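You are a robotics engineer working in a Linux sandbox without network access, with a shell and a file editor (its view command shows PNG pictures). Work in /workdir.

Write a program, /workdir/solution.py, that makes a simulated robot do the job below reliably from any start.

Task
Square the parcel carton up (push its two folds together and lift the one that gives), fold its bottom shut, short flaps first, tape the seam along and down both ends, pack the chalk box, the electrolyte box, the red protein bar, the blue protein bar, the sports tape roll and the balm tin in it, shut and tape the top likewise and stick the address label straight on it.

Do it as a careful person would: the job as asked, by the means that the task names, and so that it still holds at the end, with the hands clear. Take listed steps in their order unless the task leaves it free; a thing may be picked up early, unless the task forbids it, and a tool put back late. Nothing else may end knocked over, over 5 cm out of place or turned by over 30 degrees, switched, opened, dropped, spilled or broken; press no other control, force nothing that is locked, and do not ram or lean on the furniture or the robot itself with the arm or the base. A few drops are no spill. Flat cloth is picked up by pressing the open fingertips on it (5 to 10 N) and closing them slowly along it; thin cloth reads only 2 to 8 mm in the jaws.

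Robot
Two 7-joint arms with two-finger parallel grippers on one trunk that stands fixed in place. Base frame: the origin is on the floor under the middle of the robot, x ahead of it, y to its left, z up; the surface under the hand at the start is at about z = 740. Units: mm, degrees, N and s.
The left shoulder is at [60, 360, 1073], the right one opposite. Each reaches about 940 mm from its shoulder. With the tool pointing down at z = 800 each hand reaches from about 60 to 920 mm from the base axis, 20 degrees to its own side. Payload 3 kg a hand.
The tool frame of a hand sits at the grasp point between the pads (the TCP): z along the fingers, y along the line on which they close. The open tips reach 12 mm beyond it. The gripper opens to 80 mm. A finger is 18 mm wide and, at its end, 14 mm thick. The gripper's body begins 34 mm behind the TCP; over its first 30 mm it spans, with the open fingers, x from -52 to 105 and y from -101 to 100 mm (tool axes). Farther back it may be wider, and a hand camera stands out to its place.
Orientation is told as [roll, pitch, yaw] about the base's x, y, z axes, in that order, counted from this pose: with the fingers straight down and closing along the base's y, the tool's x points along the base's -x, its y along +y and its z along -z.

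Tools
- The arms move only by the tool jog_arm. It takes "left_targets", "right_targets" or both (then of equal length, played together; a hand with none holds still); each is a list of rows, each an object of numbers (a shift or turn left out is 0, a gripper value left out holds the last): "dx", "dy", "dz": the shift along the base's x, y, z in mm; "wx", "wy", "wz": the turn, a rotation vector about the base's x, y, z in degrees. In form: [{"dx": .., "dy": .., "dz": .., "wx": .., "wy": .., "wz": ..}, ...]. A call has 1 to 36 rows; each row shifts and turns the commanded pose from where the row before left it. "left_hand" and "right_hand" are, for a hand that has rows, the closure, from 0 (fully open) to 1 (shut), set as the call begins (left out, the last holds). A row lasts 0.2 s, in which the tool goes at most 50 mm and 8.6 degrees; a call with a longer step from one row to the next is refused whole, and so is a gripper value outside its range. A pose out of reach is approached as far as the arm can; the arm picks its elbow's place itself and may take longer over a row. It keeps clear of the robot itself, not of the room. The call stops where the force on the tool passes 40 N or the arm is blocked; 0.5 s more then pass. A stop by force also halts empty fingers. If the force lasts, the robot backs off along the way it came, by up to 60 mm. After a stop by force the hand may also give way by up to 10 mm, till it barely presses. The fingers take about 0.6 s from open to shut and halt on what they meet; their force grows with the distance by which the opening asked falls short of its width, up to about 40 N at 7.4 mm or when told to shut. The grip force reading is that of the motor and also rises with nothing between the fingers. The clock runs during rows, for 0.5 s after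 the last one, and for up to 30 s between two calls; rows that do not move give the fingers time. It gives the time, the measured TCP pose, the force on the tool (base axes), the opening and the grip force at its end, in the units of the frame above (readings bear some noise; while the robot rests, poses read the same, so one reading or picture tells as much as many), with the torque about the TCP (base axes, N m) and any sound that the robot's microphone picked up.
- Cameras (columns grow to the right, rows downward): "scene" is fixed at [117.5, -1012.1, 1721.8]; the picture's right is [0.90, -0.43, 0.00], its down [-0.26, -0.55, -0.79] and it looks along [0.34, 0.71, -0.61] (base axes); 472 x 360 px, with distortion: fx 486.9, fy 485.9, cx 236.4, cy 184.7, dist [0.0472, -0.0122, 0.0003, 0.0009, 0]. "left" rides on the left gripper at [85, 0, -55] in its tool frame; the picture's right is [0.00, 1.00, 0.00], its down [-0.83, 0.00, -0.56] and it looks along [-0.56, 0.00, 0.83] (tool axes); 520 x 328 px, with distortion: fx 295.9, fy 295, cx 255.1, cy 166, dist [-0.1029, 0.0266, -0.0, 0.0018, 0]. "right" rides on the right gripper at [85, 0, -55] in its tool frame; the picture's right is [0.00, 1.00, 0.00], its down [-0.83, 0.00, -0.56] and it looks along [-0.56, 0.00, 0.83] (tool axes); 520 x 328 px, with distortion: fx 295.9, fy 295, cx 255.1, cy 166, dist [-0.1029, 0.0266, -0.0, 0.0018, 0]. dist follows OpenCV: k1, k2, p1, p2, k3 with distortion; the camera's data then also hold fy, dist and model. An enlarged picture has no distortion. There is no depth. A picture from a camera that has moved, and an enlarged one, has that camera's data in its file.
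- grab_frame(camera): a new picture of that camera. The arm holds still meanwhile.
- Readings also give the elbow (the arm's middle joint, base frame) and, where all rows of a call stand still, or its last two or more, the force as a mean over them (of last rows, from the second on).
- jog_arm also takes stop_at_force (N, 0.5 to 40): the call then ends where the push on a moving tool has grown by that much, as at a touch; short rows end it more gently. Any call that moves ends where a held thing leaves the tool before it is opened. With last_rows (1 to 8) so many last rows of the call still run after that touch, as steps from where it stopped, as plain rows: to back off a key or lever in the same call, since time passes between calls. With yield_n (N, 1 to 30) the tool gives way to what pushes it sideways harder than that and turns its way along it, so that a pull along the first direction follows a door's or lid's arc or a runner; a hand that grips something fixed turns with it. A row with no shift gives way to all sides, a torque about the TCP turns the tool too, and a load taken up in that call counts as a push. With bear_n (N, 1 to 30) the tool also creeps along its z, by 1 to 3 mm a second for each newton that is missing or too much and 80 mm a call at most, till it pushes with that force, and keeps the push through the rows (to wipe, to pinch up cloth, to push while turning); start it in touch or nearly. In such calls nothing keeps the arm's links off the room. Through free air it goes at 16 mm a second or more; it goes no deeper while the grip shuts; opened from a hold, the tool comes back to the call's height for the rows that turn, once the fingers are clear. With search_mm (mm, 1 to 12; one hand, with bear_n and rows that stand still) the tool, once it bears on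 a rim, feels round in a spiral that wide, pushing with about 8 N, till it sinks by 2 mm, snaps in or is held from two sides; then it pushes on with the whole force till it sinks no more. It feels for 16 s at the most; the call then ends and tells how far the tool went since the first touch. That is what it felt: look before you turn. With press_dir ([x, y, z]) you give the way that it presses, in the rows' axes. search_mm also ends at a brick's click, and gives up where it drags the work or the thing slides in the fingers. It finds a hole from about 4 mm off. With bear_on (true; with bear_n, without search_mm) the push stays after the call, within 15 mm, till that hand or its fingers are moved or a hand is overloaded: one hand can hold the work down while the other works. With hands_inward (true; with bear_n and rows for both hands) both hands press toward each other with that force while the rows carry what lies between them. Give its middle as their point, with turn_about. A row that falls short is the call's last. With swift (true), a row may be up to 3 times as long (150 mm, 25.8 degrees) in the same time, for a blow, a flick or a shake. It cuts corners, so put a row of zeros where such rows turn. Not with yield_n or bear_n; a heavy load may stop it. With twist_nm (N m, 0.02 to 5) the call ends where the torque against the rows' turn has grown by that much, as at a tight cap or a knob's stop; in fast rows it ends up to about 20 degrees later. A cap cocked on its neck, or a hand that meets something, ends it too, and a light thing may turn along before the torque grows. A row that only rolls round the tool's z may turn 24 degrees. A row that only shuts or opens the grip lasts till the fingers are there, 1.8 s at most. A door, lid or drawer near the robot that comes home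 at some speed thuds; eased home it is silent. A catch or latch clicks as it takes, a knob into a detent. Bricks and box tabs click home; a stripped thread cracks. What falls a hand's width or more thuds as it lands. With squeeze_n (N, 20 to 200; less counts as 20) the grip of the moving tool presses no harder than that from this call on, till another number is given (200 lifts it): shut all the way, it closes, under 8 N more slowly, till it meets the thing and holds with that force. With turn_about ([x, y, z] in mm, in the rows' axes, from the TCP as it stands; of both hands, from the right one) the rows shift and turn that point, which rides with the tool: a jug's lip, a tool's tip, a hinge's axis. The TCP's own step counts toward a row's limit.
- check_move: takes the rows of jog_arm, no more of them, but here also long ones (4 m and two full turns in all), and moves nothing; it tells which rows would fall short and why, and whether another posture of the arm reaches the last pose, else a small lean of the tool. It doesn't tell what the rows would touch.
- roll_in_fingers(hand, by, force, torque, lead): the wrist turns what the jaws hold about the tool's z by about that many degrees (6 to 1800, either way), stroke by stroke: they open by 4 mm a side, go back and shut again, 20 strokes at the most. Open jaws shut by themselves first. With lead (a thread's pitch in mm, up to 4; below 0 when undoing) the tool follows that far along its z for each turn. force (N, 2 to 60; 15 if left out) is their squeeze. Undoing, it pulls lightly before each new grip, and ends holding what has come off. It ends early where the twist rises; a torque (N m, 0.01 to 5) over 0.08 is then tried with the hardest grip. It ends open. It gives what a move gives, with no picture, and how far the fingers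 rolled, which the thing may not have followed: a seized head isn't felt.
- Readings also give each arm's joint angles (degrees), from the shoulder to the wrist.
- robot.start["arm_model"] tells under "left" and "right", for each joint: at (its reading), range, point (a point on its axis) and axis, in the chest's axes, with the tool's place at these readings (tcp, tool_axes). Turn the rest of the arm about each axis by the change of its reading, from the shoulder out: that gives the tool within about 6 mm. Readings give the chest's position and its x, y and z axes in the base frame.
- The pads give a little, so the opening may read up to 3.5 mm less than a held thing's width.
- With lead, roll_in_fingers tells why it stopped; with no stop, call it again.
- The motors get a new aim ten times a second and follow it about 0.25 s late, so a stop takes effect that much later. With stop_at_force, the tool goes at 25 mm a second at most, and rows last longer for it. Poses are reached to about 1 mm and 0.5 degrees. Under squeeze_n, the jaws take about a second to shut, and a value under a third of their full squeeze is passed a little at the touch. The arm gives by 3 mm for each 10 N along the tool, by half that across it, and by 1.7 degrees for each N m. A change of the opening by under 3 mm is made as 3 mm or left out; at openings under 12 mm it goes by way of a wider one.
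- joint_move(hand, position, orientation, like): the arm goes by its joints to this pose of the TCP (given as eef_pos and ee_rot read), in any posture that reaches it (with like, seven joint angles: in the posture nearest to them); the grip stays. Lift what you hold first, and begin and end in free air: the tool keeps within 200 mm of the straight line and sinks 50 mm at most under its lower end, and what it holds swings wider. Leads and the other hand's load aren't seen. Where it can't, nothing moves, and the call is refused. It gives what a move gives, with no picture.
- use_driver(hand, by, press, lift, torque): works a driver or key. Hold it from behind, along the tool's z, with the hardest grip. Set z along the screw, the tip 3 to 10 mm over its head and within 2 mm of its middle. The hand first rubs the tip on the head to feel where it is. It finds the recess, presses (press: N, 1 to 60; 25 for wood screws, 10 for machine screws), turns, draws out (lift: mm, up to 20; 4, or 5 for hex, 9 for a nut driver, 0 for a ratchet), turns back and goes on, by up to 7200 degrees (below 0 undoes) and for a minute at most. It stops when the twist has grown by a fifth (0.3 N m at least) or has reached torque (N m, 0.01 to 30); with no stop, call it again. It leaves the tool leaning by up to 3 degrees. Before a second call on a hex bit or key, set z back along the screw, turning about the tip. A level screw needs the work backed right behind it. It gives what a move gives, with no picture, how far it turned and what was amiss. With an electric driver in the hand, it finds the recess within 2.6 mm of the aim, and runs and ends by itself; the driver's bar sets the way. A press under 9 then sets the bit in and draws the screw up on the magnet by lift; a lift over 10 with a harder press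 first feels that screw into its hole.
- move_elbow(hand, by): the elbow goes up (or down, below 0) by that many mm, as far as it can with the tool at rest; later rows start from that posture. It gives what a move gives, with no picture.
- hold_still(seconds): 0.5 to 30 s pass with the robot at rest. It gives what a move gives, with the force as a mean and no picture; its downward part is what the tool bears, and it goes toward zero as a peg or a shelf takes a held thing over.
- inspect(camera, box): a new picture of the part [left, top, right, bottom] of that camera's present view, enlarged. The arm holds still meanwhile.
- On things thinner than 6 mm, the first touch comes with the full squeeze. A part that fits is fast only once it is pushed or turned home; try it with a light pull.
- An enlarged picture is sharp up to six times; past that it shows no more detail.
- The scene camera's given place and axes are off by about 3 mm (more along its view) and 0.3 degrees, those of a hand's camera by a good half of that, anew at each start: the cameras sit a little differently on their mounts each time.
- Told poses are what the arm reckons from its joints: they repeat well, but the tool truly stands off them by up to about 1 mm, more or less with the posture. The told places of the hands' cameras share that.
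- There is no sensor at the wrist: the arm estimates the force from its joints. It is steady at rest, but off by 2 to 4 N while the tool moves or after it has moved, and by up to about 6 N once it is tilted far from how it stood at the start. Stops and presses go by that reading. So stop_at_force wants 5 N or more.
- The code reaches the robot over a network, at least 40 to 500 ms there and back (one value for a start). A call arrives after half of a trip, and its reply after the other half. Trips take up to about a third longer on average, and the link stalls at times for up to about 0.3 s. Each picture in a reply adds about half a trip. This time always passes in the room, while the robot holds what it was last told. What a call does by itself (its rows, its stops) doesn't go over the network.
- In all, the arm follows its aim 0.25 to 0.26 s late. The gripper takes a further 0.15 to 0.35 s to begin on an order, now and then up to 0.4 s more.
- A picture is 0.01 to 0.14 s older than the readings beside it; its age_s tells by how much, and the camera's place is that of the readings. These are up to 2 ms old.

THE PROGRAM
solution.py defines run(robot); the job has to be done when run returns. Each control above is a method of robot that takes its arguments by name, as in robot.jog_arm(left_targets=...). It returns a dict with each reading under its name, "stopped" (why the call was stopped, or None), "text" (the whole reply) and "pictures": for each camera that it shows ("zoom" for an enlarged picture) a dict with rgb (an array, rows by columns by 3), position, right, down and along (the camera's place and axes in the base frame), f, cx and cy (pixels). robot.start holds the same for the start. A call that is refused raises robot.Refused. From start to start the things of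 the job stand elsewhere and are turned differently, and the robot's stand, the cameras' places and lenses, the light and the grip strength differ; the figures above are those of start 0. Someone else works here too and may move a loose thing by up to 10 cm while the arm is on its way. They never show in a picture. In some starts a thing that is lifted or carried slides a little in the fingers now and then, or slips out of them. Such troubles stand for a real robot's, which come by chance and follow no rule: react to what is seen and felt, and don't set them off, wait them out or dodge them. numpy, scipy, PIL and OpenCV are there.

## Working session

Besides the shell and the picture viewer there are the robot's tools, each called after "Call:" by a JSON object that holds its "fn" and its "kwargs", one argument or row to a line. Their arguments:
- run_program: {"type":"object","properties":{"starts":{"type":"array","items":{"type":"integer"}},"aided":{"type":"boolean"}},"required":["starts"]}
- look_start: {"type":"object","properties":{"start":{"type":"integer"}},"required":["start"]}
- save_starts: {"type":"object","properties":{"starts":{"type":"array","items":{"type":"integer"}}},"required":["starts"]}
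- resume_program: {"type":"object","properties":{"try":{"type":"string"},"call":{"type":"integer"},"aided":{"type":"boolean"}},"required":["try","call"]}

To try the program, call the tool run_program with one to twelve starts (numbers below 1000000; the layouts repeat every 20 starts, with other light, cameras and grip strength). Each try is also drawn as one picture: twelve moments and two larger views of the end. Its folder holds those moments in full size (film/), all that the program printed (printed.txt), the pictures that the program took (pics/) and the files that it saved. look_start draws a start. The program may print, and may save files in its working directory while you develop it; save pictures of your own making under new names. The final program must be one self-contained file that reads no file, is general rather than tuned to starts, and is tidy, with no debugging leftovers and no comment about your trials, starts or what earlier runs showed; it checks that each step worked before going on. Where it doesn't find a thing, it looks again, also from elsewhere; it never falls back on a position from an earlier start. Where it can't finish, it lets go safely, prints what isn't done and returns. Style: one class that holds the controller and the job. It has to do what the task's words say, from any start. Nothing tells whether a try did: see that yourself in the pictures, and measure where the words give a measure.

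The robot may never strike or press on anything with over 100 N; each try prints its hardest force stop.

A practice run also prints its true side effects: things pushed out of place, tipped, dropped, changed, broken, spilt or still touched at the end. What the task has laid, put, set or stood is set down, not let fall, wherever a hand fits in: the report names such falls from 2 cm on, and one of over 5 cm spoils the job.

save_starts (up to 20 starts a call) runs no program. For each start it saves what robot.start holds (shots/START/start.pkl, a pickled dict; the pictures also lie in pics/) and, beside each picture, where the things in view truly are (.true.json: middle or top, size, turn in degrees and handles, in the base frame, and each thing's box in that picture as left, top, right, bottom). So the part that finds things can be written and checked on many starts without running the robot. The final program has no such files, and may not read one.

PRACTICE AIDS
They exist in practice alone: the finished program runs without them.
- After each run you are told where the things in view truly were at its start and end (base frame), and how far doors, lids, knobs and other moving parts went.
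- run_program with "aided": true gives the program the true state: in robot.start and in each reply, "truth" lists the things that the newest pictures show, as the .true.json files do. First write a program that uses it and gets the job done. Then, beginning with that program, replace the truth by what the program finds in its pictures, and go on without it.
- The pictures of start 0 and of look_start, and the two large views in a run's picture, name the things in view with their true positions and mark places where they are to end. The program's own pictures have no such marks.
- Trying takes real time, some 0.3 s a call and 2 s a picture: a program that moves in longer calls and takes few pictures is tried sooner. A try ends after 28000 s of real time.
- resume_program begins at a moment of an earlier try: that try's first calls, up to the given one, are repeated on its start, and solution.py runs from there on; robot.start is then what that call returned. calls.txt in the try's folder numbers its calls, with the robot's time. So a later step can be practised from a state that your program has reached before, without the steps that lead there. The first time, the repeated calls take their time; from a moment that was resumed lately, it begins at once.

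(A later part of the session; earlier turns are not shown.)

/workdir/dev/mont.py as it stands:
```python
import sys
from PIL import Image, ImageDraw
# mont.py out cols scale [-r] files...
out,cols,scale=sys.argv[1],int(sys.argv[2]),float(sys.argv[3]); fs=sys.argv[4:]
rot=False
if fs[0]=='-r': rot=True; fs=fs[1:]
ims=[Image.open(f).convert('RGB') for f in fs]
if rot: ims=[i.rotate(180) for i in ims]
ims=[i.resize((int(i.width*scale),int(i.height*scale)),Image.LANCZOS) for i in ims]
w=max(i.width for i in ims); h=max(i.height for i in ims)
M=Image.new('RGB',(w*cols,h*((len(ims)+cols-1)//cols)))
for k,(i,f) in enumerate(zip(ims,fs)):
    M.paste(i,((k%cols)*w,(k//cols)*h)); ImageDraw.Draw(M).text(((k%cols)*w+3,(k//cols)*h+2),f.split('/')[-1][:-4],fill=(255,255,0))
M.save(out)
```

View /workdir/chk/m.png

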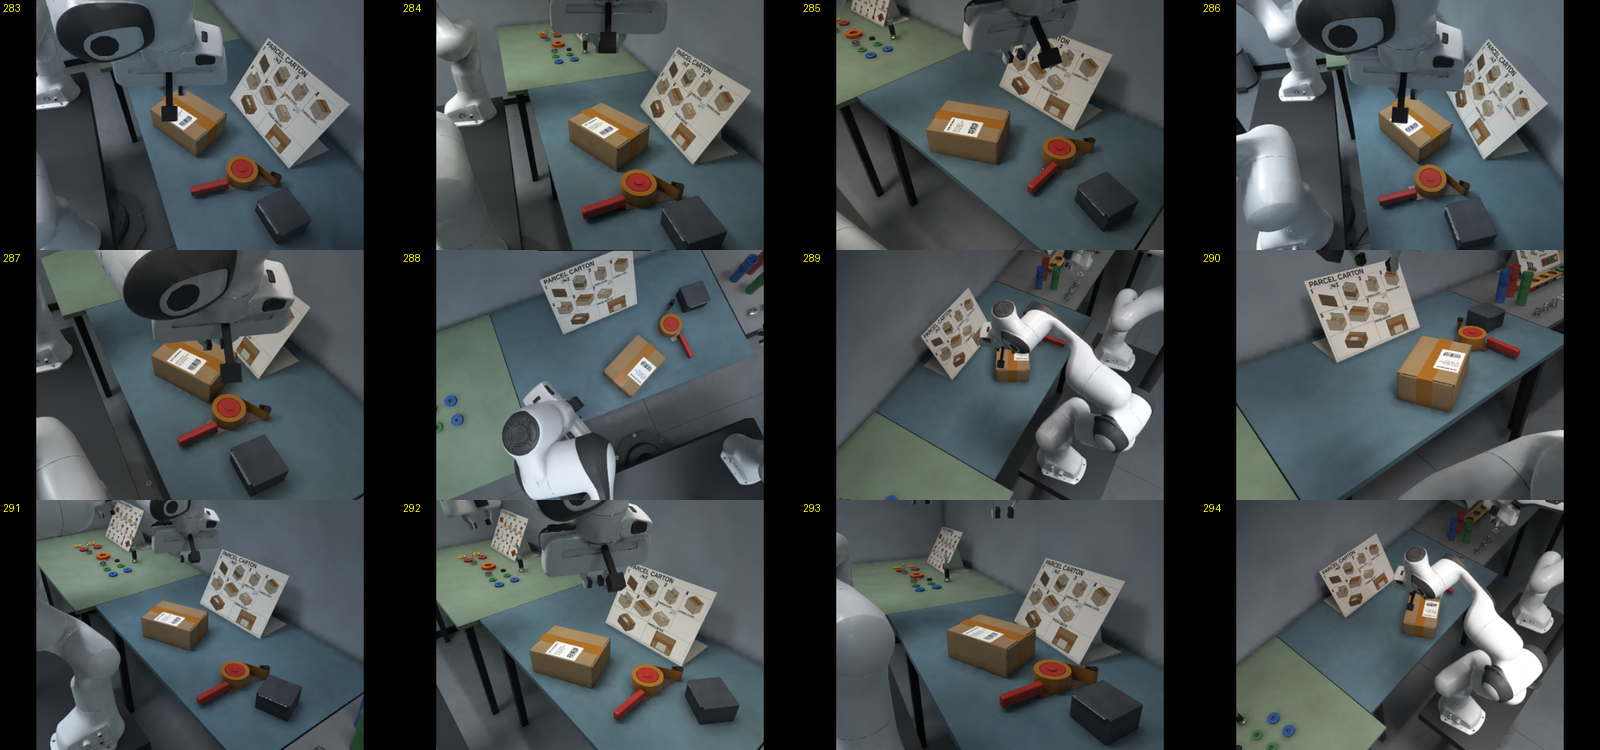

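```bash
cd /workdir && cmp solution.py keep/final_24a.py && sed -n '/        def brace(height):/,/    def put_gun_away/p' solution.py | head -90
```

```text
        def brace(height):
            return centre + far * 76 + s * 60 + Z * (top + 15 + height), lean(-far, 36)

        def roll(step, *stations):
            """Moves the roller on straight lines through (along, height, slant, twist) stations."""
            poses = []
            for station in stations:
                n = int(np.ceil(max(abs(vec(*station) - at) / (step, step, 3, 1.5)))) or 1
                poses += [gun(*p) for p in np.linspace(at, station, n + 1)[1:]]
                at[:] = station
            self.draw_gun(poses)
            return self.last["right_wrist_force"][2]

        wall = 123.3 + 12
        at = vec(-wall - 40, 60, 12, 0)
        roller = (GUN_ROLLER - GUN_GRIP) @ GUN_TOOL
        self.swing("right", [gun(*at), gun(-wall, -50, 12, 8), gun(-wall, 12, 12), gun(0, 12, 0), gun(wall, 12, -48),
                             gun(wall, -50, -52, -12), gun(wall + 10, -50, -26)], TAPE_POSTURE)
        roller = self.roller_in_hand()
        give = np.interp(self.last["right_grasp_force"], (26, 42), (1, 0.5))
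        roll(30, (-wall - 40, -50, 12, 0), (-wall - 8, -50, 12, 0))
        for twist in (6, 8, 10, 12):
            roll(3, (-wall, -50, 12, at[3]), (-wall, -50, 12, twist))
            if "heard: rip" in self.last["text"]:       # the tape has taken
                break
        else:
            roll(6, (-wall - 8, -50, 12, 0), (-wall - 40, -50, 12, 0))
            raise Trouble("the tape does not take")
        roll(4, (-wall, -2, 12, twist + 4.5))
        free = roll(4, (-wall + 1, 5, 12, twist + 1), (-wall + 2, 13, 12, twist - 5), (-wall + 8, 16, 12, 0),
                    (-wall + 20, 16, 12, 0))
        height = next((h for h in np.arange(13.5, -6, -1.5) if roll(3, (-wall + 20, h, 12, 0)) > free + 6), None)
        if height is None:
            raise Trouble("the roller does not meet the top")
        roller, at[1] = roller + GUN_TOOL[0] * (height - 9), 9
        roll(10, (-20, 8.5, 5, 0))
        if self.opening("right") > 25:
            raise Trouble("the roller has caught on something")
        self.move(left=shifted(self.astride(top, 70), s * 40))
        self.swing("left", [shifted(brace(70), s * 30), brace(0)], BRACE_POSTURE)
        self.move(left=brace(15))
        self.move(left=brace(-10), step=4)
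        roll(10, (30, 8.5, -13, 0), (wall - 18, 6, -46, 0))
        for wide in wall + vec(0, 4, 8):
            roll(4, (wall - 7, 8, -48, 0), (wide - 1, 10, -48, 0), (wide + 3, 2, -48, 0), (wide, -8, -47.5, -2.5))
            borne = roll(4, (wall, -15, -47.5, -6))
            if borne < free + 10:
                break
        roll(4, (wall, -50, -47.5, -18 * give))
        roll(4, (wall + 1, -50, -40, -13 * give), (wall + 7, -50, -26, -9 * give))
        roll(6, (wall + 22, -50, -30, -4 * give))
        roll(30, (wall + 14, -5, -44, 0), (wall + 8, 26, -44, 0), (wall - 20, 32, -44, 0), (30, 50, -15, 0))
        self.nudge("left", Z * 80 + far * 20)

    # ---- turning over ----

    def turn_over(self):
        if self.things["carton"] is SHUT[ON_LEGS]:
            self.tip_over()
        if self.things["carton"] is ON_ITS_SIDE:
            self.watch()
            self.stand_up(42, 88.5, 53, OPEN[UPRIGHT], 0, 0, 0, 0)
        self.watch()

    def tip_over(self):
        """Clamps the carton by its end walls and lays it on its side, with the open end toward the robot."""
        def clamp(hand, share, gap, lift=0):
            """The right hand's open fingers turn the carton; a corner of the left hand's shut ones is the pivot."""
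            swivel = rot(Z, wrap(SEAM - 5 - heading(s)) * share)
            along, turn = swivel @ s, swivel @ rot(s, 90 * share)
            middle = centre + (goal - centre) * share + Z * (136.5 * cos(90 * share) + 88.5 * sin(90 * share) + lift)
            axle = middle + turn @ (Z * 5 - far * 42)
            if hand == "left":
                return touching(axle + along * (123.3 + gap), along, rot(s, 42) @ lean(rot(Z, -7) @ -s, 48, False))
            return axle - along * (123.3 + 13.3 + gap), turn @ rot(s, -42) @ lean(s, 81, False)

        goal = self.site + level(SEAM - 95) * 42
        self.move(**{h: [self.aim[h]] * 3 for h in HANDS}, jaws=dict(left=0, right=50))
        for centre, s, far in self.sightings("carton", *HANDS):
            ways = {h: [clamp(h, k, -6, 12) for k in np.linspace(0, 1, 16)] for h in HANDS}
            for h in HANDS:
                self.swing(h, [clamp(h, 0, 40, 90)] + ways[h][::5])
        self.move(**{h: [clamp(h, 0, 25, 20), clamp(h, 0, 15)] for h in HANDS}, step=20)
        self.move(**{h: clamp(h, 0, -6) for h in HANDS}, step=3)
        self.move(**{h: ways[h][:8] for h in HANDS}, step=15, turn=5)
        self.expect(ON_ITS_SIDE, at=(self.site, SEAM - 185))
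        self.move(**{h: ways[h][8:] for h in HANDS}, step=15, turn=5)
        self.move(**{h: clamp(h, 1, -6) for h in HANDS}, step=3)
        self.move(**{h: clamp(h, 1, 15) for h in HANDS}, step=4)
        self.move(**{h: clamp(h, 1, 60, 120) for h in HANDS}, step=25)
```

Call:
{"fn": "run_program", "kwargs": {
  "starts": [295,296,297,298,299,300,301,302,303,304,305,306]
}}

```text
start 295: the program ran to its end; ended at 2372 s after 1059 calls; force stops 0; side effects: none; picture: runs/130_start295/film.png
truly, at the start (base frame, mm): parcel carton middle [551.0, -26.0, 742.0], turned -58.0 degrees; chalk box middle [803.0, 108.0, 757.0], turned -80.0 degrees; parcel carton inside top [513.0, -50.0, 828.0], turned -58.0 degrees; electrolyte box middle [591.0, 251.0, 753.0], turned 12.0 degrees; red protein bar middle [687.0, 169.0, 749.0], turned -87.0 degrees; blue protein bar middle [665.0, 428.0, 749.0], turned -173.0 degrees; sports tape roll middle [441.0, 266.0, 752.0], turned 55.0 degrees; balm tin middle [491.0, 371.0, 751.0], turned 150.0 degrees; address label middle [546.0, -510.0, 815.0], turned -111.0 degrees; parcel carton back wall middle [641.0, -171.0, 752.0], turned to 178.0 degrees (shut 90.0, open 0.0); parcel carton left top flap middle [609.0, 51.0, 749.0], turned to 0.0 degrees (shut 90.0, open 0.0); parcel carton back top flap middle [721.0, -121.0, 752.0], turned to 0.0 degrees (shut 90.0, open 0.0); parcel carton back bottom flap middle [561.0, -220.0, 752.0], turned to 0.0 degrees (shut 90.0, open 0.0); parcel carton right bottom flap middle [583.0, -248.0, 745.0], turned to -0.0 degrees (shut 90.0, open 0.0); parcel carton front top flap middle [631.0, 23.0, 742.0], turned to 0.0 degrees (shut 90.0, open 0.0); parcel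 carton left wall middle [533.0, 4.0, 749.0], turned to 2.0 degrees (shut 90.0, open 0.0)
truly, at the end (base frame, mm): parcel carton middle [613.0, -9.0, 792.0], turned -62.0 degrees; address label middle [495.0, -69.0, 845.0], turned 28.0 degrees
truly, parts that move: parcel carton back wall turns from 90 (shut) to 0 (open) degrees: 178 at the start, 46.1 to 178 on the way, 90.1 at the end; parcel carton left top flap turns from 90 (shut) to 0 (open) degrees: 0 at the start, 0 to 119.6 on the way, 89.9 at the end; parcel carton back top flap turns from 90 (shut) to 0 (open) degrees: 0 at the start, -2 to 90.3 on the way, 90.2 at the end; parcel carton back bottom flap turns from 90 (shut) to 0 (open) degrees: 0 at the start, -2.5 to 90.3 on the way, 90 at the end; parcel carton right bottom flap turns from 90 (shut) to 0 (open) degrees: -0 at the start, -0.9 to 120.2 on the way, 89.7 at the end; parcel carton front top flap turns from 90 (shut) to 0 (open) degrees: 0 at the start, -2 to 90.3 on the way, 90.2 at the end; parcel carton left wall turns from 90 (shut) to 0 (open) degrees: 2 at the start, 2 to 133.9 on the way, 89.9 at the end; parcel carton left bottom flap turns from 90 (shut) to 0 (open) degrees: 0 at the start, -0.7 to 120 on the way, 89.7 at the end
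Trouble in trying to tape the bottom: stopped (right hand): the held thing left the tool; the commanded pose is now the measured one
Trouble in trying to tape the bottom: the tape gun does not come to lie the right way
Trouble in trying to tape the bottom: the tape gun does not stay in one place
Trouble in trying to tape the bottom: the tape gun does not stay in one place
The parcel is packed, taped and labelled.

start 296: the program ran to its end; ended at 1277 s after 661 calls; force stops 0; side effects: none; picture: runs/130_start296/film.png
truly, at the start (base frame, mm): parcel carton middle [488.0, 65.0, 742.0], turned -90.0 degrees; chalk box middle [370.0, 416.0, 757.0], turned 121.0 degrees; parcel carton inside top [443.0, 65.0, 828.0], turned -90.0 degrees; electrolyte box middle [720.0, 254.0, 753.0], turned 173.0 degrees; red protein bar middle [347.0, 294.0, 749.0], turned 64.0 degrees; blue protein bar middle [645.0, 397.0, 749.0], turned 117.0 degrees; sports tape roll middle [460.0, 467.0, 752.0], turned -81.0 degrees; balm tin middle [559.0, 424.0, 751.0], turned 13.0 degrees; address label middle [563.0, -465.0, 815.0], turned -90.0 degrees; parcel carton back wall middle [488.0, -105.0, 752.0], turned to 178.0 degrees (shut 90.0, open 0.0); parcel carton back bottom flap middle [394.0, -105.0, 752.0], turned to 0.0 degrees (shut 90.0, open 0.0); parcel carton back top flap middle [582.0, -105.0, 752.0], turned to 0.0 degrees (shut 90.0, open 0.0); parcel carton front bottom flap middle [394.0, 65.0, 742.0], turned to 0.0 degrees (shut 90.0, open 0.0); parcel carton left wall middle [488.0, 100.0, 749.0], turned to 2.0 degrees (shut 90.0, open 0.0); parcel carton front top flap middle [582.0, 65.0, 742.0], turned to 0.0 degrees (shut 90.0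, open 0.0); parcel carton left bottom flap middle [398.0, 100.0, 749.0], turned to 0.0 degrees (shut 90.0, open 0.0)
truly, at the end (base frame, mm): parcel carton middle [605.0, 14.0, 792.0], turned -63.0 degrees; address label middle [489.0, -45.0, 845.0], turned 27.0 degrees
truly, parts that move: parcel carton back wall turns from 90 (shut) to 0 (open) degrees: 178 at the start, 46.5 to 178 on the way, 90.2 at the end; parcel carton back bottom flap turns from 90 (shut) to 0 (open) degrees: 0 at the start, -2 to 90.3 on the way, 90 at the end; parcel carton back top flap turns from 90 (shut) to 0 (open) degrees: 0 at the start, -2.9 to 90.3 on the way, 90.2 at the end; parcel carton front bottom flap turns from 90 (shut) to 0 (open) degrees: 0 at the start, -2.1 to 90.3 on the way, 90 at the end; parcel carton left wall turns from 90 (shut) to 0 (open) degrees: 2 at the start, 2 to 133.5 on the way, 89.8 at the end; parcel carton front top flap turns from 90 (shut) to 0 (open) degrees: 0 at the start, -1.8 to 90.3 on the way, 90.2 at the end; parcel carton left bottom flap turns from 90 (shut) to 0 (open) degrees: 0 at the start, 0 to 120.5 on the way, 89.7 at the end; parcel carton right wall turns from 90 (shut) to 0 (open) degrees: 2 at the start, 2 to 133.5 on the way, 89.8 at the end
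Trouble in trying to pack the chalk box: stopped (left hand): the held thing left the tool; the commanded pose is now the measured one
The parcel is packed, taped and labelled.

start 297: the program ran to its end; ended at 1360 s after 651 calls; force stops 0; side effects: none; picture: runs/130_start297/film.png
truly, at the start (base frame, mm): parcel carton middle [537.0, 99.0, 742.0], turned -93.0 degrees; chalk box middle [700.0, 521.0, 757.0], turned 96.0 degrees; parcel carton inside top [492.0, 101.0, 828.0], turned -93.0 degrees; electrolyte box middle [640.0, 416.0, 753.0], turned 168.0 degrees; red protein bar middle [500.0, 342.0, 749.0], turned -165.0 degrees; blue protein bar middle [442.0, 434.0, 749.0], turned -62.0 degrees; sports tape roll middle [656.0, 265.0, 752.0], turned -57.0 degrees; balm tin middle [532.0, 481.0, 751.0], turned 86.0 degrees; address label middle [645.0, -463.0, 815.0], turned -73.0 degrees; parcel carton back wall middle [527.0, -71.0, 752.0], turned to 178.0 degrees (shut 90.0, open 0.0); parcel carton back top flap middle [620.0, -76.0, 752.0], turned to 0.0 degrees (shut 90.0, open 0.0); parcel carton back bottom flap middle [433.0, -65.0, 752.0], turned to 0.0 degrees (shut 90.0, open 0.0); parcel carton left wall middle [539.0, 134.0, 749.0], turned to 2.0 degrees (shut 90.0, open 0.0); parcel carton front top flap middle [630.0, 93.0, 742.0], turned to 0.0 degrees (shut 90.0, open 0.0); parcel carton left top flap middle [628.0, 128.0, 749.0], turned to 0.0 degrees (shut 90.0, open 0.0); parcel carton front bottom flap middle [443.0, 104.0, 742.0], turned to 0.0 degrees (shut 90.0, open 0.0)
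truly, at the end (base frame, mm): parcel carton middle [616.0, 11.0, 792.0], turned -63.0 degrees; address label middle [500.0, -48.0, 845.0], turned 28.0 degrees
truly, parts that move: parcel carton back wall turns from 90 (shut) to 0 (open) degrees: 178 at the start, 47.5 to 178 on the way, 90.1 at the end; parcel carton back top flap turns from 90 (shut) to 0 (open) degrees: 0 at the start, -2.3 to 90.3 on the way, 90.2 at the end; parcel carton back bottom flap turns from 90 (shut) to 0 (open) degrees: 0 at the start, -2.4 to 90.3 on the way, 90 at the end; parcel carton left wall turns from 90 (shut) to 0 (open) degrees: 2 at the start, 2 to 132.5 on the way, 89.9 at the end; parcel carton front top flap turns from 90 (shut) to 0 (open) degrees: 0 at the start, -1.8 to 90.3 on the way, 90.2 at the end; parcel carton left top flap turns from 90 (shut) to 0 (open) degrees: 0 at the start, 0 to 119.8 on the way, 89.9 at the end; parcel carton front bottom flap turns from 90 (shut) to 0 (open) degrees: 0 at the start, -3.2 to 90.3 on the way, 90 at the end; parcel carton right top flap turns from 90 (shut) to 0 (open) degrees: -0 at the start, -0 to 120.2 on the way, 90 at the end
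Trouble in trying to pack the electrolyte box: stopped in row 6 (left hand): the held thing left the tool; the commanded pose is now the measured one
Trouble in trying to pack the blue protein bar: stopped (left hand): the held thing left the tool; the commanded pose is now the measured one
The parcel is packed, taped and labelled.

start 298: the program ran to its end; ended at 1256 s after 634 calls; force stops 0; side effects: none; picture: runs/130_start298/film.png
truly, at the start (base frame, mm): parcel carton middle [532.0, 140.0, 742.0], turned -83.0 degrees; chalk box middle [754.0, 200.0, 757.0], turned 104.0 degrees; parcel carton inside top [487.0, 135.0, 828.0], turned -83.0 degrees; electrolyte box middle [747.0, 308.0, 753.0], turned 172.0 degrees; red protein bar middle [758.0, 43.0, 749.0], turned 81.0 degrees; blue protein bar middle [461.0, 391.0, 749.0], turned 127.0 degrees; sports tape roll middle [568.0, 330.0, 752.0], turned -148.0 degrees; balm tin middle [664.0, 421.0, 751.0], turned -153.0 degrees; address label middle [691.0, -513.0, 815.0], turned -108.0 degrees; parcel carton left bottom flap middle [438.0, 164.0, 749.0], turned to 0.0 degrees (shut 90.0, open 0.0); parcel carton left wall middle [528.0, 175.0, 749.0], turned to 2.0 degrees (shut 90.0, open 0.0); red tape gun middle [593.0, -248.0, 769.0], turned 7.0 degrees; parcel carton back wall middle [551.0, -29.0, 752.0], turned to 178.0 degrees (shut 90.0, open 0.0); parcel carton front bottom flap middle [439.0, 129.0, 742.0], turned to 0.0 degrees (shut 90.0, open 0.0); parcel carton back bottom flap middle [458.0, -40.0, 752.0], turned to 0.0 degrees (shut 90.0, open 0.0); parcel carton back top flap middle [644.0, -18.0, 752.0], turned to 0.0 degrees (shut 90.0, open 0.0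)
truly, at the end (base frame, mm): parcel carton middle [615.0, 28.0, 792.0], turned -62.0 degrees; address label middle [497.0, -32.0, 845.0], turned 27.0 degrees; parcel carton left top flap middle [502.0, 57.0, 839.0], turned to 89.9 degrees (shut 90.0, open 0.0)
truly, parts that move: parcel carton left bottom flap turns from 90 (shut) to 0 (open) degrees: 0 at the start, 0 to 120.3 on the way, 89.7 at the end; parcel carton left wall turns from 90 (shut) to 0 (open) degrees: 2 at the start, 2 to 132.5 on the way, 89.9 at the end; parcel carton back wall turns from 90 (shut) to 0 (open) degrees: 178 at the start, 47.5 to 178 on the way, 90.1 at the end; parcel carton front bottom flap turns from 90 (shut) to 0 (open) degrees: 0 at the start, -1.4 to 90.3 on the way, 90 at the end; parcel carton back bottom flap turns from 90 (shut) to 0 (open) degrees: 0 at the start, -2.2 to 90.3 on the way, 90 at the end; parcel carton back top flap turns from 90 (shut) to 0 (open) degrees: 0 at the start, -2.3 to 90.3 on the way, 90.2 at the end; parcel carton right wall turns from 90 (shut) to 0 (open) degrees: 2 at the start, 2 to 132.5 on the way, 89.9 at the end; parcel carton right bottom flap turns from 90 (shut) to 0 (open) degrees: -0 at the start, -0 to 119.8 on the way, 89.7 at the end
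The parcel is packed, taped and labelled.

start 299: the program ran to its end; ended at 1302 s after 593 calls; force stops 0; side effects: none; picture: runs/130_start299/film.png
truly, at the start (base frame, mm): parcel carton middle [531.0, 112.0, 742.0], turned -79.0 degrees; chalk box middle [748.0, 205.0, 757.0], turned -147.0 degrees; parcel carton inside top [487.0, 103.0, 828.0], turned -79.0 degrees; electrolyte box middle [423.0, 409.0, 753.0], turned 93.0 degrees; red protein bar middle [402.0, 268.0, 749.0], turned -124.0 degrees; blue protein bar middle [639.0, 383.0, 749.0], turned -178.0 degrees; balm tin middle [533.0, 442.0, 751.0], turned 87.0 degrees; address label middle [656.0, -490.0, 815.0], turned -85.0 degrees; parcel carton back bottom flap middle [473.0, -73.0, 752.0], turned to 0.0 degrees (shut 90.0, open 0.0); parcel carton right bottom flap middle [484.0, -107.0, 745.0], turned to -0.0 degrees (shut 90.0, open 0.0); parcel carton back wall middle [565.0, -54.0, 752.0], turned to 178.0 degrees (shut 90.0, open 0.0); parcel carton right wall middle [572.0, -89.0, 745.0], turned to 2.0 degrees (shut 90.0, open 0.0); parcel carton back top flap middle [657.0, -36.0, 752.0], turned to 0.0 degrees (shut 90.0, open 0.0); parcel carton front bottom flap middle [439.0, 94.0, 742.0], turned to 0.0 degrees (shut 90.0, open 0.0); parcel carton left bottom flap middle [436.0, 129.0, 749.0], turned to 0.0 degrees (shut 90.0, open 0.0); parcel carton left wall middle [524.0, 147.0, 749.0], turned to 2.0 degrees (shut 90.0, open 0.0)
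truly, at the end (base frame, mm): parcel carton middle [582.0, 5.0, 792.0], turned -61.0 degrees; address label middle [469.0, -58.0, 845.0], turned 29.0 degrees
truly, parts that move: parcel carton back bottom flap turns from 90 (shut) to 0 (open) degrees: 0 at the start, -2.2 to 90.3 on the way, 90 at the end; parcel carton right bottom flap turns from 90 (shut) to 0 (open) degrees: -0 at the start, -0.4 to 118.5 on the way, 89.7 at the end; parcel carton back wall turns from 90 (shut) to 0 (open) degrees: 178 at the start, 46.6 to 178 on the way, 90.1 at the end; parcel carton right wall turns from 90 (shut) to 0 (open) degrees: 2 at the start, 2 to 133.4 on the way, 89.9 at the end; parcel carton back top flap turns from 90 (shut) to 0 (open) degrees: 0 at the start, -2.1 to 90.3 on the way, 90.2 at the end; parcel carton front bottom flap turns from 90 (shut) to 0 (open) degrees: 0 at the start, -2.2 to 90.3 on the way, 90 at the end; parcel carton left bottom flap turns from 90 (shut) to 0 (open) degrees: 0 at the start, -0.5 to 120.4 on the way, 89.7 at the end; parcel carton left wall turns from 90 (shut) to 0 (open) degrees: 2 at the start, 2 to 133.4 on the way, 89.9 at the end
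The parcel is packed, taped and labelled.

start 300: the program ran to its end; ended at 1297 s after 691 calls; force stops 0; side effects: none; picture: runs/130_start300/film.png
truly, at the start (base frame, mm): parcel carton middle [511.0, 104.0, 742.0], turned -73.0 degrees; chalk box middle [691.0, 191.0, 757.0], turned -91.0 degrees; parcel carton inside top [469.0, 90.0, 828.0], turned -73.0 degrees; electrolyte box middle [543.0, 334.0, 753.0], turned 51.0 degrees; red protein bar middle [706.0, 300.0, 749.0], turned -167.0 degrees; blue protein bar middle [786.0, 417.0, 749.0], turned -5.0 degrees; sports tape roll middle [580.0, 469.0, 752.0], turned 17.0 degrees; balm tin middle [642.0, 392.0, 751.0], turned 94.0 degrees; address label middle [665.0, -468.0, 815.0], turned -75.0 degrees; parcel carton back bottom flap middle [472.0, -86.0, 752.0], turned to 0.0 degrees (shut 90.0, open 0.0); parcel carton front bottom flap middle [422.0, 76.0, 742.0], turned to 0.0 degrees (shut 90.0, open 0.0); parcel carton left bottom flap middle [415.0, 110.0, 749.0], turned to 0.0 degrees (shut 90.0, open 0.0); parcel carton back wall middle [562.0, -59.0, 752.0], turned to 178.0 degrees (shut 90.0, open 0.0); parcel carton left wall middle [501.0, 137.0, 749.0], turned to 2.0 degrees (shut 90.0, open 0.0); parcel carton back top flap middle [651.0, -31.0, 752.0], turned to 0.0 degrees (shut 90.0, open 0.0); parcel carton left top flap middle [587.0, 164.0, 749.0], turned to 0.0 degrees (shut 90.0, open 0.0)
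truly, at the end (base frame, mm): parcel carton middle [644.0, 53.0, 792.0], turned -63.0 degrees; address label middle [526.0, -6.0, 845.0], turned 27.0 degrees; parcel carton left top flap middle [531.0, 83.0, 839.0], turned to 89.9 degrees (shut 90.0, open 0.0)
truly, parts that move: parcel carton back bottom flap turns from 90 (shut) to 0 (open) degrees: 0 at the start, -2.2 to 90.3 on the way, 90 at the end; parcel carton front bottom flap turns from 90 (shut) to 0 (open) degrees: 0 at the start, -2.4 to 90.3 on the way, 90 at the end; parcel carton left bottom flap turns from 90 (shut) to 0 (open) degrees: 0 at the start, 0 to 120 on the way, 89.7 at the end; parcel carton back wall turns from 90 (shut) to 0 (open) degrees: 178 at the start, 46.8 to 178 on the way, 90.1 at the end; parcel carton left wall turns from 90 (shut) to 0 (open) degrees: 2 at the start, 2 to 133.2 on the way, 89.9 at the end; parcel carton back top flap turns from 90 (shut) to 0 (open) degrees: 0 at the start, -2.6 to 90.3 on the way, 90.2 at the end; parcel carton left top flap turns from 90 (shut) to 0 (open) degrees: 0 at the start, 0 to 119.7 on the way, 89.9 at the end; parcel carton right wall turns from 90 (shut) to 0 (open) degrees: 2 at the start, 2 to 133.2 on the way, 89.9 at the end
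Trouble in trying to pack the balm tin: stopped (left hand): the held thing left the tool; the commanded pose is now the measured one
Trouble in trying to pack the balm tin: the balm tin is not in the fingers
The parcel is packed, taped and labelled.

start 301: the program ran to its end; ended at 1436 s after 657 calls; force stops 0; side effects: none; picture: runs/130_start301/film.png
truly, at the start (base frame, mm): parcel carton middle [546.0, 3.0, 742.0], turned -90.0 degrees; chalk box middle [511.0, 180.0, 757.0], turned -9.0 degrees; parcel carton inside top [501.0, 3.0, 828.0], turned -90.0 degrees; electrolyte box middle [708.0, 193.0, 753.0], turned 92.0 degrees; red protein bar middle [404.0, 189.0, 749.0], turned 68.0 degrees; blue protein bar middle [753.0, 55.0, 749.0], turned 24.0 degrees; sports tape roll middle [513.0, 303.0, 752.0], turned 113.0 degrees; balm tin middle [510.0, 398.0, 751.0], turned 117.0 degrees; address label middle [661.0, -542.0, 815.0], turned -101.0 degrees; parcel carton back wall middle [545.0, -167.0, 752.0], turned to 178.0 degrees (shut 90.0, open 0.0); parcel carton back bottom flap middle [451.0, -166.0, 752.0], turned to 0.0 degrees (shut 90.0, open 0.0); parcel carton back top flap middle [639.0, -167.0, 752.0], turned to 0.0 degrees (shut 90.0, open 0.0); parcel carton right bottom flap middle [455.0, -202.0, 745.0], turned to -0.0 degrees (shut 90.0, open 0.0); red tape gun middle [530.0, -363.0, 769.0], turned -13.0 degrees; parcel carton front bottom flap middle [452.0, 3.0, 742.0], turned to 0.0 degrees (shut 90.0, open 0.0); parcel carton left wall middle [546.0, 38.0, 749.0], turned to 2.0 degrees (shut 90.0, open 0.0)
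truly, at the end (base frame, mm): parcel carton middle [597.0, -11.0, 792.0], turned -63.0 degrees; address label middle [479.0, -67.0, 845.0], turned 27.0 degrees
truly, parts that move: parcel carton back wall turns from 90 (shut) to 0 (open) degrees: 178 at the start, 47.3 to 178 on the way, 90.1 at the end; parcel carton back bottom flap turns from 90 (shut) to 0 (open) degrees: 0 at the start, -1.8 to 90.3 on the way, 90 at the end; parcel carton back top flap turns from 90 (shut) to 0 (open) degrees: 0 at the start, -2.5 to 90.3 on the way, 90.2 at the end; parcel carton right bottom flap turns from 90 (shut) to 0 (open) degrees: -0 at the start, -0 to 120.2 on the way, 89.7 at the end; parcel carton front bottom flap turns from 90 (shut) to 0 (open) degrees: 0 at the start, -1.4 to 90.3 on the way, 90 at the end; parcel carton left wall turns from 90 (shut) to 0 (open) degrees: 2 at the start, 2 to 132.7 on the way, 89.9 at the end; parcel carton left bottom flap turns from 90 (shut) to 0 (open) degrees: 0 at the start, 0 to 120.4 on the way, 89.7 at the end; parcel carton left top flap turns from 90 (shut) to 0 (open) degrees: 0 at the start, 0 to 120.4 on the way, 89.9 at the end
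The parcel is packed, taped and labelled.

start 302: the program ran to its end; ended at 1304 s after 594 calls; force stops 0; side effects: none; picture: runs/130_start302/film.png
truly, at the start (base frame, mm): parcel carton middle [638.0, 65.0, 742.0], turned -90.0 degrees; chalk box middle [781.0, 230.0, 757.0], turned -137.0 degrees; parcel carton inside top [593.0, 65.0, 828.0], turned -90.0 degrees; electrolyte box middle [664.0, 394.0, 753.0], turned -116.0 degrees; red protein bar middle [500.0, 233.0, 749.0], turned -135.0 degrees; blue protein bar middle [462.0, 345.0, 749.0], turned 85.0 degrees; sports tape roll middle [777.0, 352.0, 752.0], turned -139.0 degrees; balm tin middle [608.0, 276.0, 751.0], turned 174.0 degrees; address label middle [713.0, -465.0, 815.0], turned -90.0 degrees; parcel carton back bottom flap middle [544.0, -105.0, 752.0], turned to 0.0 degrees (shut 90.0, open 0.0); parcel carton right bottom flap middle [548.0, -140.0, 745.0], turned to -0.0 degrees (shut 90.0, open 0.0); parcel carton front bottom flap middle [544.0, 65.0, 742.0], turned to 0.0 degrees (shut 90.0, open 0.0); parcel carton left bottom flap middle [548.0, 100.0, 749.0], turned to 0.0 degrees (shut 90.0, open 0.0); parcel carton back wall middle [638.0, -105.0, 752.0], turned to 178.0 degrees (shut 90.0, open 0.0); parcel carton left wall middle [638.0, 100.0, 749.0], turned to 2.0 degrees (shut 90.0, open 0.0)
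truly, at the end (base frame, mm): parcel carton middle [667.0, 21.0, 792.0], turned -61.0 degrees; address label middle [552.0, -43.0, 845.0], turned 30.0 degrees
truly, parts that move: parcel carton back bottom flap turns from 90 (shut) to 0 (open) degrees: 0 at the start, -2.2 to 90.3 on the way, 90 at the end; parcel carton right bottom flap turns from 90 (shut) to 0 (open) degrees: -0 at the start, -0.2 to 120.3 on the way, 89.7 at the end; parcel carton front bottom flap turns from 90 (shut) to 0 (open) degrees: 0 at the start, -2.3 to 90.3 on the way, 90 at the end; parcel carton left bottom flap turns from 90 (shut) to 0 (open) degrees: 0 at the start, -0.1 to 120.1 on the way, 89.7 at the end; parcel carton back wall turns from 90 (shut) to 0 (open) degrees: 178 at the start, 47.4 to 178 on the way, 90.3 at the end; parcel carton left wall turns from 90 (shut) to 0 (open) degrees: 2 at the start, 2 to 132.6 on the way, 89.7 at the end; parcel carton right wall turns from 90 (shut) to 0 (open) degrees: 2 at the start, 2 to 132.6 on the way, 89.8 at the end; parcel carton back top flap turns from 90 (shut) to 0 (open) degrees: 0 at the start, -2.5 to 90.3 on the way, 90.2 at the end
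The parcel is packed, taped and labelled.

start 303: the program ran to its end; ended at 1272 s after 614 calls; force stops 0; side effects: none; picture: runs/130_start303/film.png
truly, at the start (base frame, mm): parcel carton middle [602.0, 20.0, 742.0], turned -81.0 degrees; chalk box middle [758.0, 235.0, 757.0], turned 157.0 degrees; parcel carton inside top [558.0, 13.0, 828.0], turned -81.0 degrees; electrolyte box middle [404.0, 171.0, 753.0], turned -87.0 degrees; red protein bar middle [363.0, 53.0, 749.0], turned -101.0 degrees; blue protein bar middle [512.0, 212.0, 749.0], turned 79.0 degrees; sports tape roll middle [477.0, 374.0, 752.0], turned 87.0 degrees; balm tin middle [560.0, 391.0, 751.0], turned 105.0 degrees; address label middle [640.0, -514.0, 815.0], turned -85.0 degrees; parcel carton back wall middle [628.0, -148.0, 752.0], turned to 178.0 degrees (shut 90.0, open 0.0); parcel carton back bottom flap middle [535.0, -162.0, 752.0], turned to 0.0 degrees (shut 90.0, open 0.0); parcel carton back top flap middle [721.0, -134.0, 752.0], turned to 0.0 degrees (shut 90.0, open 0.0); parcel carton right bottom flap middle [544.0, -196.0, 745.0], turned to -0.0 degrees (shut 90.0, open 0.0); parcel carton right top flap middle [722.0, -169.0, 745.0], turned to -0.0 degrees (shut 90.0, open 0.0); red tape gun middle [586.0, -333.0, 769.0], turned -7.0 degrees; leaflet middle [878.0, -144.0, 873.0], turned -84.0 degrees
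truly, at the end (base frame, mm): parcel carton middle [608.0, -5.0, 792.0], turned -62.0 degrees; address label middle [493.0, -66.0, 845.0], turned 28.0 degrees
truly, parts that move: parcel carton back wall turns from 90 (shut) to 0 (open) degrees: 178 at the start, 47.4 to 178 on the way, 90.1 at the end; parcel carton back bottom flap turns from 90 (shut) to 0 (open) degrees: 0 at the start, -2.2 to 90.3 on the way, 90 at the end; parcel carton back top flap turns from 90 (shut) to 0 (open) degrees: 0 at the start, -1.6 to 90.3 on the way, 90.2 at the end; parcel carton right bottom flap turns from 90 (shut) to 0 (open) degrees: -0 at the start, -0.1 to 119.3 on the way, 89.7 at the end; parcel carton right top flap turns from 90 (shut) to 0 (open) degrees: -0 at the start, -0 to 119.9 on the way, 89.9 at the end; parcel carton left bottom flap turns from 90 (shut) to 0 (open) degrees: 0 at the start, 0 to 120.4 on the way, 89.7 at the end; parcel carton front bottom flap turns from 90 (shut) to 0 (open) degrees: 0 at the start, -1.7 to 90.3 on the way, 90 at the end; parcel carton left wall turns from 90 (shut) to 0 (open) degrees: 2 at the start, 2 to 132.6 on the way, 89.9 at the end
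The parcel is packed, taped and labelled.

start 304: the program ran to its end; ended at 1328 s after 621 calls; force stops 0; side effects: none; picture: runs/130_start304/film.png
truly, at the start (base frame, mm): parcel carton middle [488.0, 65.0, 742.0], turned -90.0 degrees; chalk box middle [519.0, 475.0, 757.0], turned 150.0 degrees; parcel carton inside top [443.0, 65.0, 828.0], turned -90.0 degrees; electrolyte box middle [626.0, 402.0, 753.0], turned -99.0 degrees; red protein bar middle [570.0, 239.0, 749.0], turned -102.0 degrees; blue protein bar middle [410.0, 431.0, 749.0], turned -109.0 degrees; sports tape roll middle [677.0, 268.0, 752.0], turned -38.0 degrees; balm tin middle [513.0, 369.0, 751.0], turned -104.0 degrees; address label middle [563.0, -465.0, 815.0], turned -90.0 degrees; parcel carton back wall middle [488.0, -105.0, 752.0], turned to 178.0 degrees (shut 90.0, open 0.0); parcel carton back top flap middle [582.0, -105.0, 752.0], turned to 0.0 degrees (shut 90.0, open 0.0); parcel carton right wall middle [488.0, -140.0, 745.0], turned to 2.0 degrees (shut 90.0, open 0.0); parcel carton right top flap middle [578.0, -140.0, 745.0], turned to -0.0 degrees (shut 90.0, open 0.0); parcel carton back bottom flap middle [394.0, -105.0, 752.0], turned to 0.0 degrees (shut 90.0, open 0.0); parcel carton right bottom flap middle [398.0, -140.0, 745.0], turned to -0.0 degrees (shut 90.0, open 0.0); red tape gun middle [487.0, -306.0, 769.0], turned 2.0 degrees
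truly, at the end (base frame, mm): parcel carton middle [609.0, 14.0, 792.0], turned -62.0 degrees; address label middle [492.0, -46.0, 845.0], turned 28.0 degrees
truly, parts that move: parcel carton back wall turns from 90 (shut) to 0 (open) degrees: 178 at the start, 46.4 to 178 on the way, 90.2 at the end; parcel carton back top flap turns from 90 (shut) to 0 (open) degrees: 0 at the start, -2.6 to 90.3 on the way, 90.2 at the end; parcel carton right wall turns from 90 (shut) to 0 (open) degrees: 2 at the start, 2 to 133.6 on the way, 89.8 at the end; parcel carton right top flap turns from 90 (shut) to 0 (open) degrees: -0 at the start, -0 to 120.1 on the way, 89.9 at the end; parcel carton back bottom flap turns from 90 (shut) to 0 (open) degrees: 0 at the start, -2.3 to 90.3 on the way, 90 at the end; parcel carton right bottom flap turns from 90 (shut) to 0 (open) degrees: -0 at the start, -0.9 to 119.2 on the way, 89.7 at the end; parcel carton left wall turns from 90 (shut) to 0 (open) degrees: 2 at the start, 2 to 133.6 on the way, 89.8 at the end; parcel carton front bottom flap turns from 90 (shut) to 0 (open) degrees: 0 at the start, -2 to 90.3 on the way, 90 at the end
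The parcel is packed, taped and labelled.

start 305: the program ran to its end; ended at 1277 s after 619 calls; force stops 0; side effects: none; picture: runs/130_start305/film.png
truly, at the start (base frame, mm): parcel carton middle [620.0, 30.0, 742.0], turned -96.0 degrees; chalk box middle [808.0, 213.0, 757.0], turned 80.0 degrees; parcel carton inside top [575.0, 35.0, 828.0], turned -96.0 degrees; electrolyte box middle [537.0, 422.0, 753.0], turned -69.0 degrees; red protein bar middle [535.0, 228.0, 749.0], turned 115.0 degrees; blue protein bar middle [708.0, 267.0, 749.0], turned -101.0 degrees; sports tape roll middle [645.0, 424.0, 752.0], turned -83.0 degrees; balm tin middle [726.0, 390.0, 751.0], turned 159.0 degrees; address label middle [633.0, -514.0, 815.0], turned -107.0 degrees; parcel carton back wall middle [602.0, -139.0, 752.0], turned to 178.0 degrees (shut 90.0, open 0.0); parcel carton back bottom flap middle [508.0, -129.0, 752.0], turned to 0.0 degrees (shut 90.0, open 0.0); parcel carton right wall middle [598.0, -174.0, 745.0], turned to 2.0 degrees (shut 90.0, open 0.0); parcel carton back top flap middle [695.0, -149.0, 752.0], turned to 0.0 degrees (shut 90.0, open 0.0); parcel carton right bottom flap middle [509.0, -164.0, 745.0], turned to -0.0 degrees (shut 90.0, open 0.0); parcel carton front bottom flap middle [526.0, 40.0, 742.0], turned to 0.0 degrees (shut 90.0, open 0.0); parcel carton left wall middle [623.0, 65.0, 749.0], turned to 2.0 degrees (shut 90.0, open 0.0)
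truly, at the end (base frame, mm): parcel carton middle [662.0, 0.0, 792.0], turned -62.0 degrees; address label middle [545.0, -60.0, 845.0], turned 28.0 degrees
truly, parts that move: parcel carton back wall turns from 90 (shut) to 0 (open) degrees: 178 at the start, 47.1 to 178 on the way, 90.1 at the end; parcel carton back bottom flap turns from 90 (shut) to 0 (open) degrees: 0 at the start, -2 to 90.3 on the way, 90 at the end; parcel carton right wall turns from 90 (shut) to 0 (open) degrees: 2 at the start, 2 to 132.9 on the way, 89.9 at the end; parcel carton back top flap turns from 90 (shut) to 0 (open) degrees: 0 at the start, -2.1 to 90.3 on the way, 90.2 at the end; parcel carton right bottom flap turns from 90 (shut) to 0 (open) degrees: -0 at the start, -0.2 to 118.4 on the way, 89.7 at the end; parcel carton front bottom flap turns from 90 (shut) to 0 (open) degrees: 0 at the start, -1.5 to 90.3 on the way, 90 at the end; parcel carton left wall turns from 90 (shut) to 0 (open) degrees: 2 at the start, 2 to 132.9 on the way, 89.9 at the end; parcel carton front top flap turns from 90 (shut) to 0 (open) degrees: 0 at the start, -2.1 to 90.3 on the way, 90.2 at the end
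Trouble in trying to pack the electrolyte box: stopped in row 5 (left hand): the force on the tool changed by as much as was asked; the commanded pose now lies on the row's line, as far along as the tool got
The parcel is packed, taped and labelled.

start 306: the program ran to its end; ended at 1593 s after 656 calls; force stops 0; side effects: none; picture: runs/130_start306/film.png
truly, at the start (base frame, mm): parcel carton middle [438.0, 65.0, 742.0], turned -90.0 degrees; chalk box middle [661.0, 186.0, 757.0], turned 110.0 degrees; parcel carton inside top [393.0, 65.0, 828.0], turned -90.0 degrees; electrolyte box middle [588.0, 417.0, 753.0], turned 66.0 degrees; blue protein bar middle [439.0, 227.0, 749.0], turned 19.0 degrees; sports tape roll middle [598.0, 275.0, 752.0], turned 23.0 degrees; balm tin middle [440.0, 392.0, 751.0], turned -114.0 degrees; address label middle [513.0, -465.0, 815.0], turned -90.0 degrees; leaflet middle [807.0, -25.0, 873.0], turned -90.0 degrees; parcel carton back top flap middle [532.0, -105.0, 752.0], turned to 0.0 degrees (shut 90.0, open 0.0); parcel carton front top flap middle [532.0, 65.0, 742.0], turned to 0.0 degrees (shut 90.0, open 0.0); parcel carton left top flap middle [528.0, 100.0, 749.0], turned to 0.0 degrees (shut 90.0, open 0.0); parcel carton back wall middle [438.0, -105.0, 752.0], turned to 178.0 degrees (shut 90.0, open 0.0); parcel carton left wall middle [438.0, 100.0, 749.0], turned to 2.0 degrees (shut 90.0, open 0.0); parcel carton right wall middle [438.0, -140.0, 745.0], turned to 2.0 degrees (shut 90.0, open 0.0); parcel carton back bottom flap middle [344.0, -105.0, 752.0], turned to 0.0 degrees (shut 90.0, open 0.0)
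truly, at the end (base frame, mm): parcel carton middle [565.0, -10.0, 792.0], turned -62.0 degrees; address label middle [451.0, -71.0, 845.0], turned 28.0 degrees
truly, parts that move: parcel carton back top flap turns from 90 (shut) to 0 (open) degrees: 0 at the start, -3 to 90.3 on the way, 90.2 at the end; parcel carton front top flap turns from 90 (shut) to 0 (open) degrees: 0 at the start, -2.1 to 90.3 on the way, 90.2 at the end; parcel carton left top flap turns from 90 (shut) to 0 (open) degrees: 0 at the start, 0 to 120.3 on the way, 89.9 at the end; parcel carton back wall turns from 90 (shut) to 0 (open) degrees: 178 at the start, 46.6 to 178 on the way, 90.1 at the end; parcel carton left wall turns from 90 (shut) to 0 (open) degrees: 2 at the start, 2 to 133.4 on the way, 89.9 at the end; parcel carton right wall turns from 90 (shut) to 0 (open) degrees: 2 at the start, 2 to 133.4 on the way, 89.9 at the end; parcel carton back bottom flap turns from 90 (shut) to 0 (open) degrees: 0 at the start, -2.4 to 90.3 on the way, 90 at the end; parcel carton right top flap turns from 90 (shut) to 0 (open) degrees: -0 at the start, -0 to 119.2 on the way, 90 at the end
Trouble in trying to pack the electrolyte box: the hand has no room at the electrolyte box
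The parcel is packed, taped and labelled.
```

```bash
cd /workdir; S="295 296 297 298 299 300 301 302 303 304 305 306"; python3 dev/tails101.py 130 $S 2>&1 | sed -E 's/q=[0-9.]+ off=\[[^]]*\]//g' | paste - - -; python3 dev/ends.py 130 $S; python3 - <<'E'
from PIL import Image
a=Image.open('chk/ends.png').resize((800,450),Image.LANCZOS); b=Image.open('chk/insides.png').resize((800,450),Image.LANCZOS)
M=Image.new('RGB',(1600,450)); M.paste(a,(0,0)); M.paste(b,(800,0)); M.save('chk/m.png')
E
grep -n "left the tool" runs/130_start295/calls.txt | cut -c1-150; sed -n 150,156p runs/130_start295/calls.txt | cut -c1-130; ls runs/130_start295/pics | grep png | awk -F_ '$1+0>140 && $1+0<720' | sed 's/.png//; s/_right/r/; s/_left/l/' | sort -n | tr '\n' ' '
```

```text
295  tails=[62, 62] |  tails=[99, 99]	296  tails=[64, 63] |  tails=[99, 99]	297  tails=[66, 66] |  tails=[99, 99]
298  tails=[65, 64] |  tails=[99, 99]	299  tails=[63, 63] |  tails=[99, 99]	300  tails=[62, 63] |  tails=[99, 99]
301  tails=[66, 64] |  tails=[99, 99]	302  tails=[64, 64] |  tails=[99, 99]	303  tails=[65, 62] |  tails=[99, 99]
304  tails=[63, 62] |  tails=[99, 99]	305  tails=[64, 64] |  tails=[99, 99]	306  tails=[65, 64] |  tails=[99, 99]
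150 362.6 s grab_frame
151 363.3 s grab_frame
152 364.9 s jog_arm
153 366.0 s jog_arm
154 367.3 s jog_arm
155 369.0 s jog_arm
156 371.2 s jog_arm
150l 151r 154l 155r 162l 163r 176l 177r 184l 185r 219l 220r 225r 229r 249r 252r 255r 258r 259r 284r 285r 288r 291r 314r 315r 318r 321r 342r 343r 346r 349r 370r 371r 374r 377r 399r 400r 403r 406r 426r 427r 430r 433r 461r 462r 465r 468r 488r 489r 492r 495r 515r 516r 519r 522r 542r 543r 546r 549r 553r 556r 560r 562r 565r 568r 570r 573r 585r 586r 589r 592r 597r 600r 603r 605r 608r 611r 613r 616r 628r 629r 633r 636r 640r 644r 658r 659r 662r 665r 670l 671r 680l 681r 685r 689r 699r 
```

View /workdir/chk/m.png

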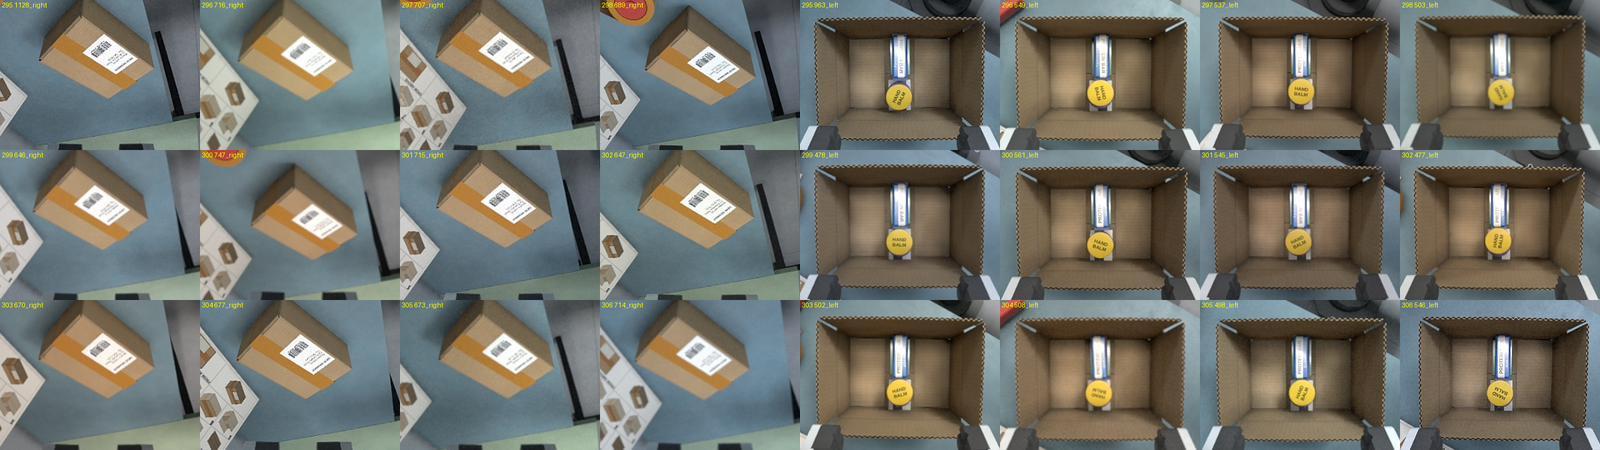

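```bash
cd /workdir && p=runs/130_start295/pics; python3 dev/mont.py chk/m.png 4 0.68 $(for n in 249 252 284 314 342 370 399 426 461 488 515 542 585 628 658 689; do echo $p/${n}_right.png; done)
```

```text
(no output)
```

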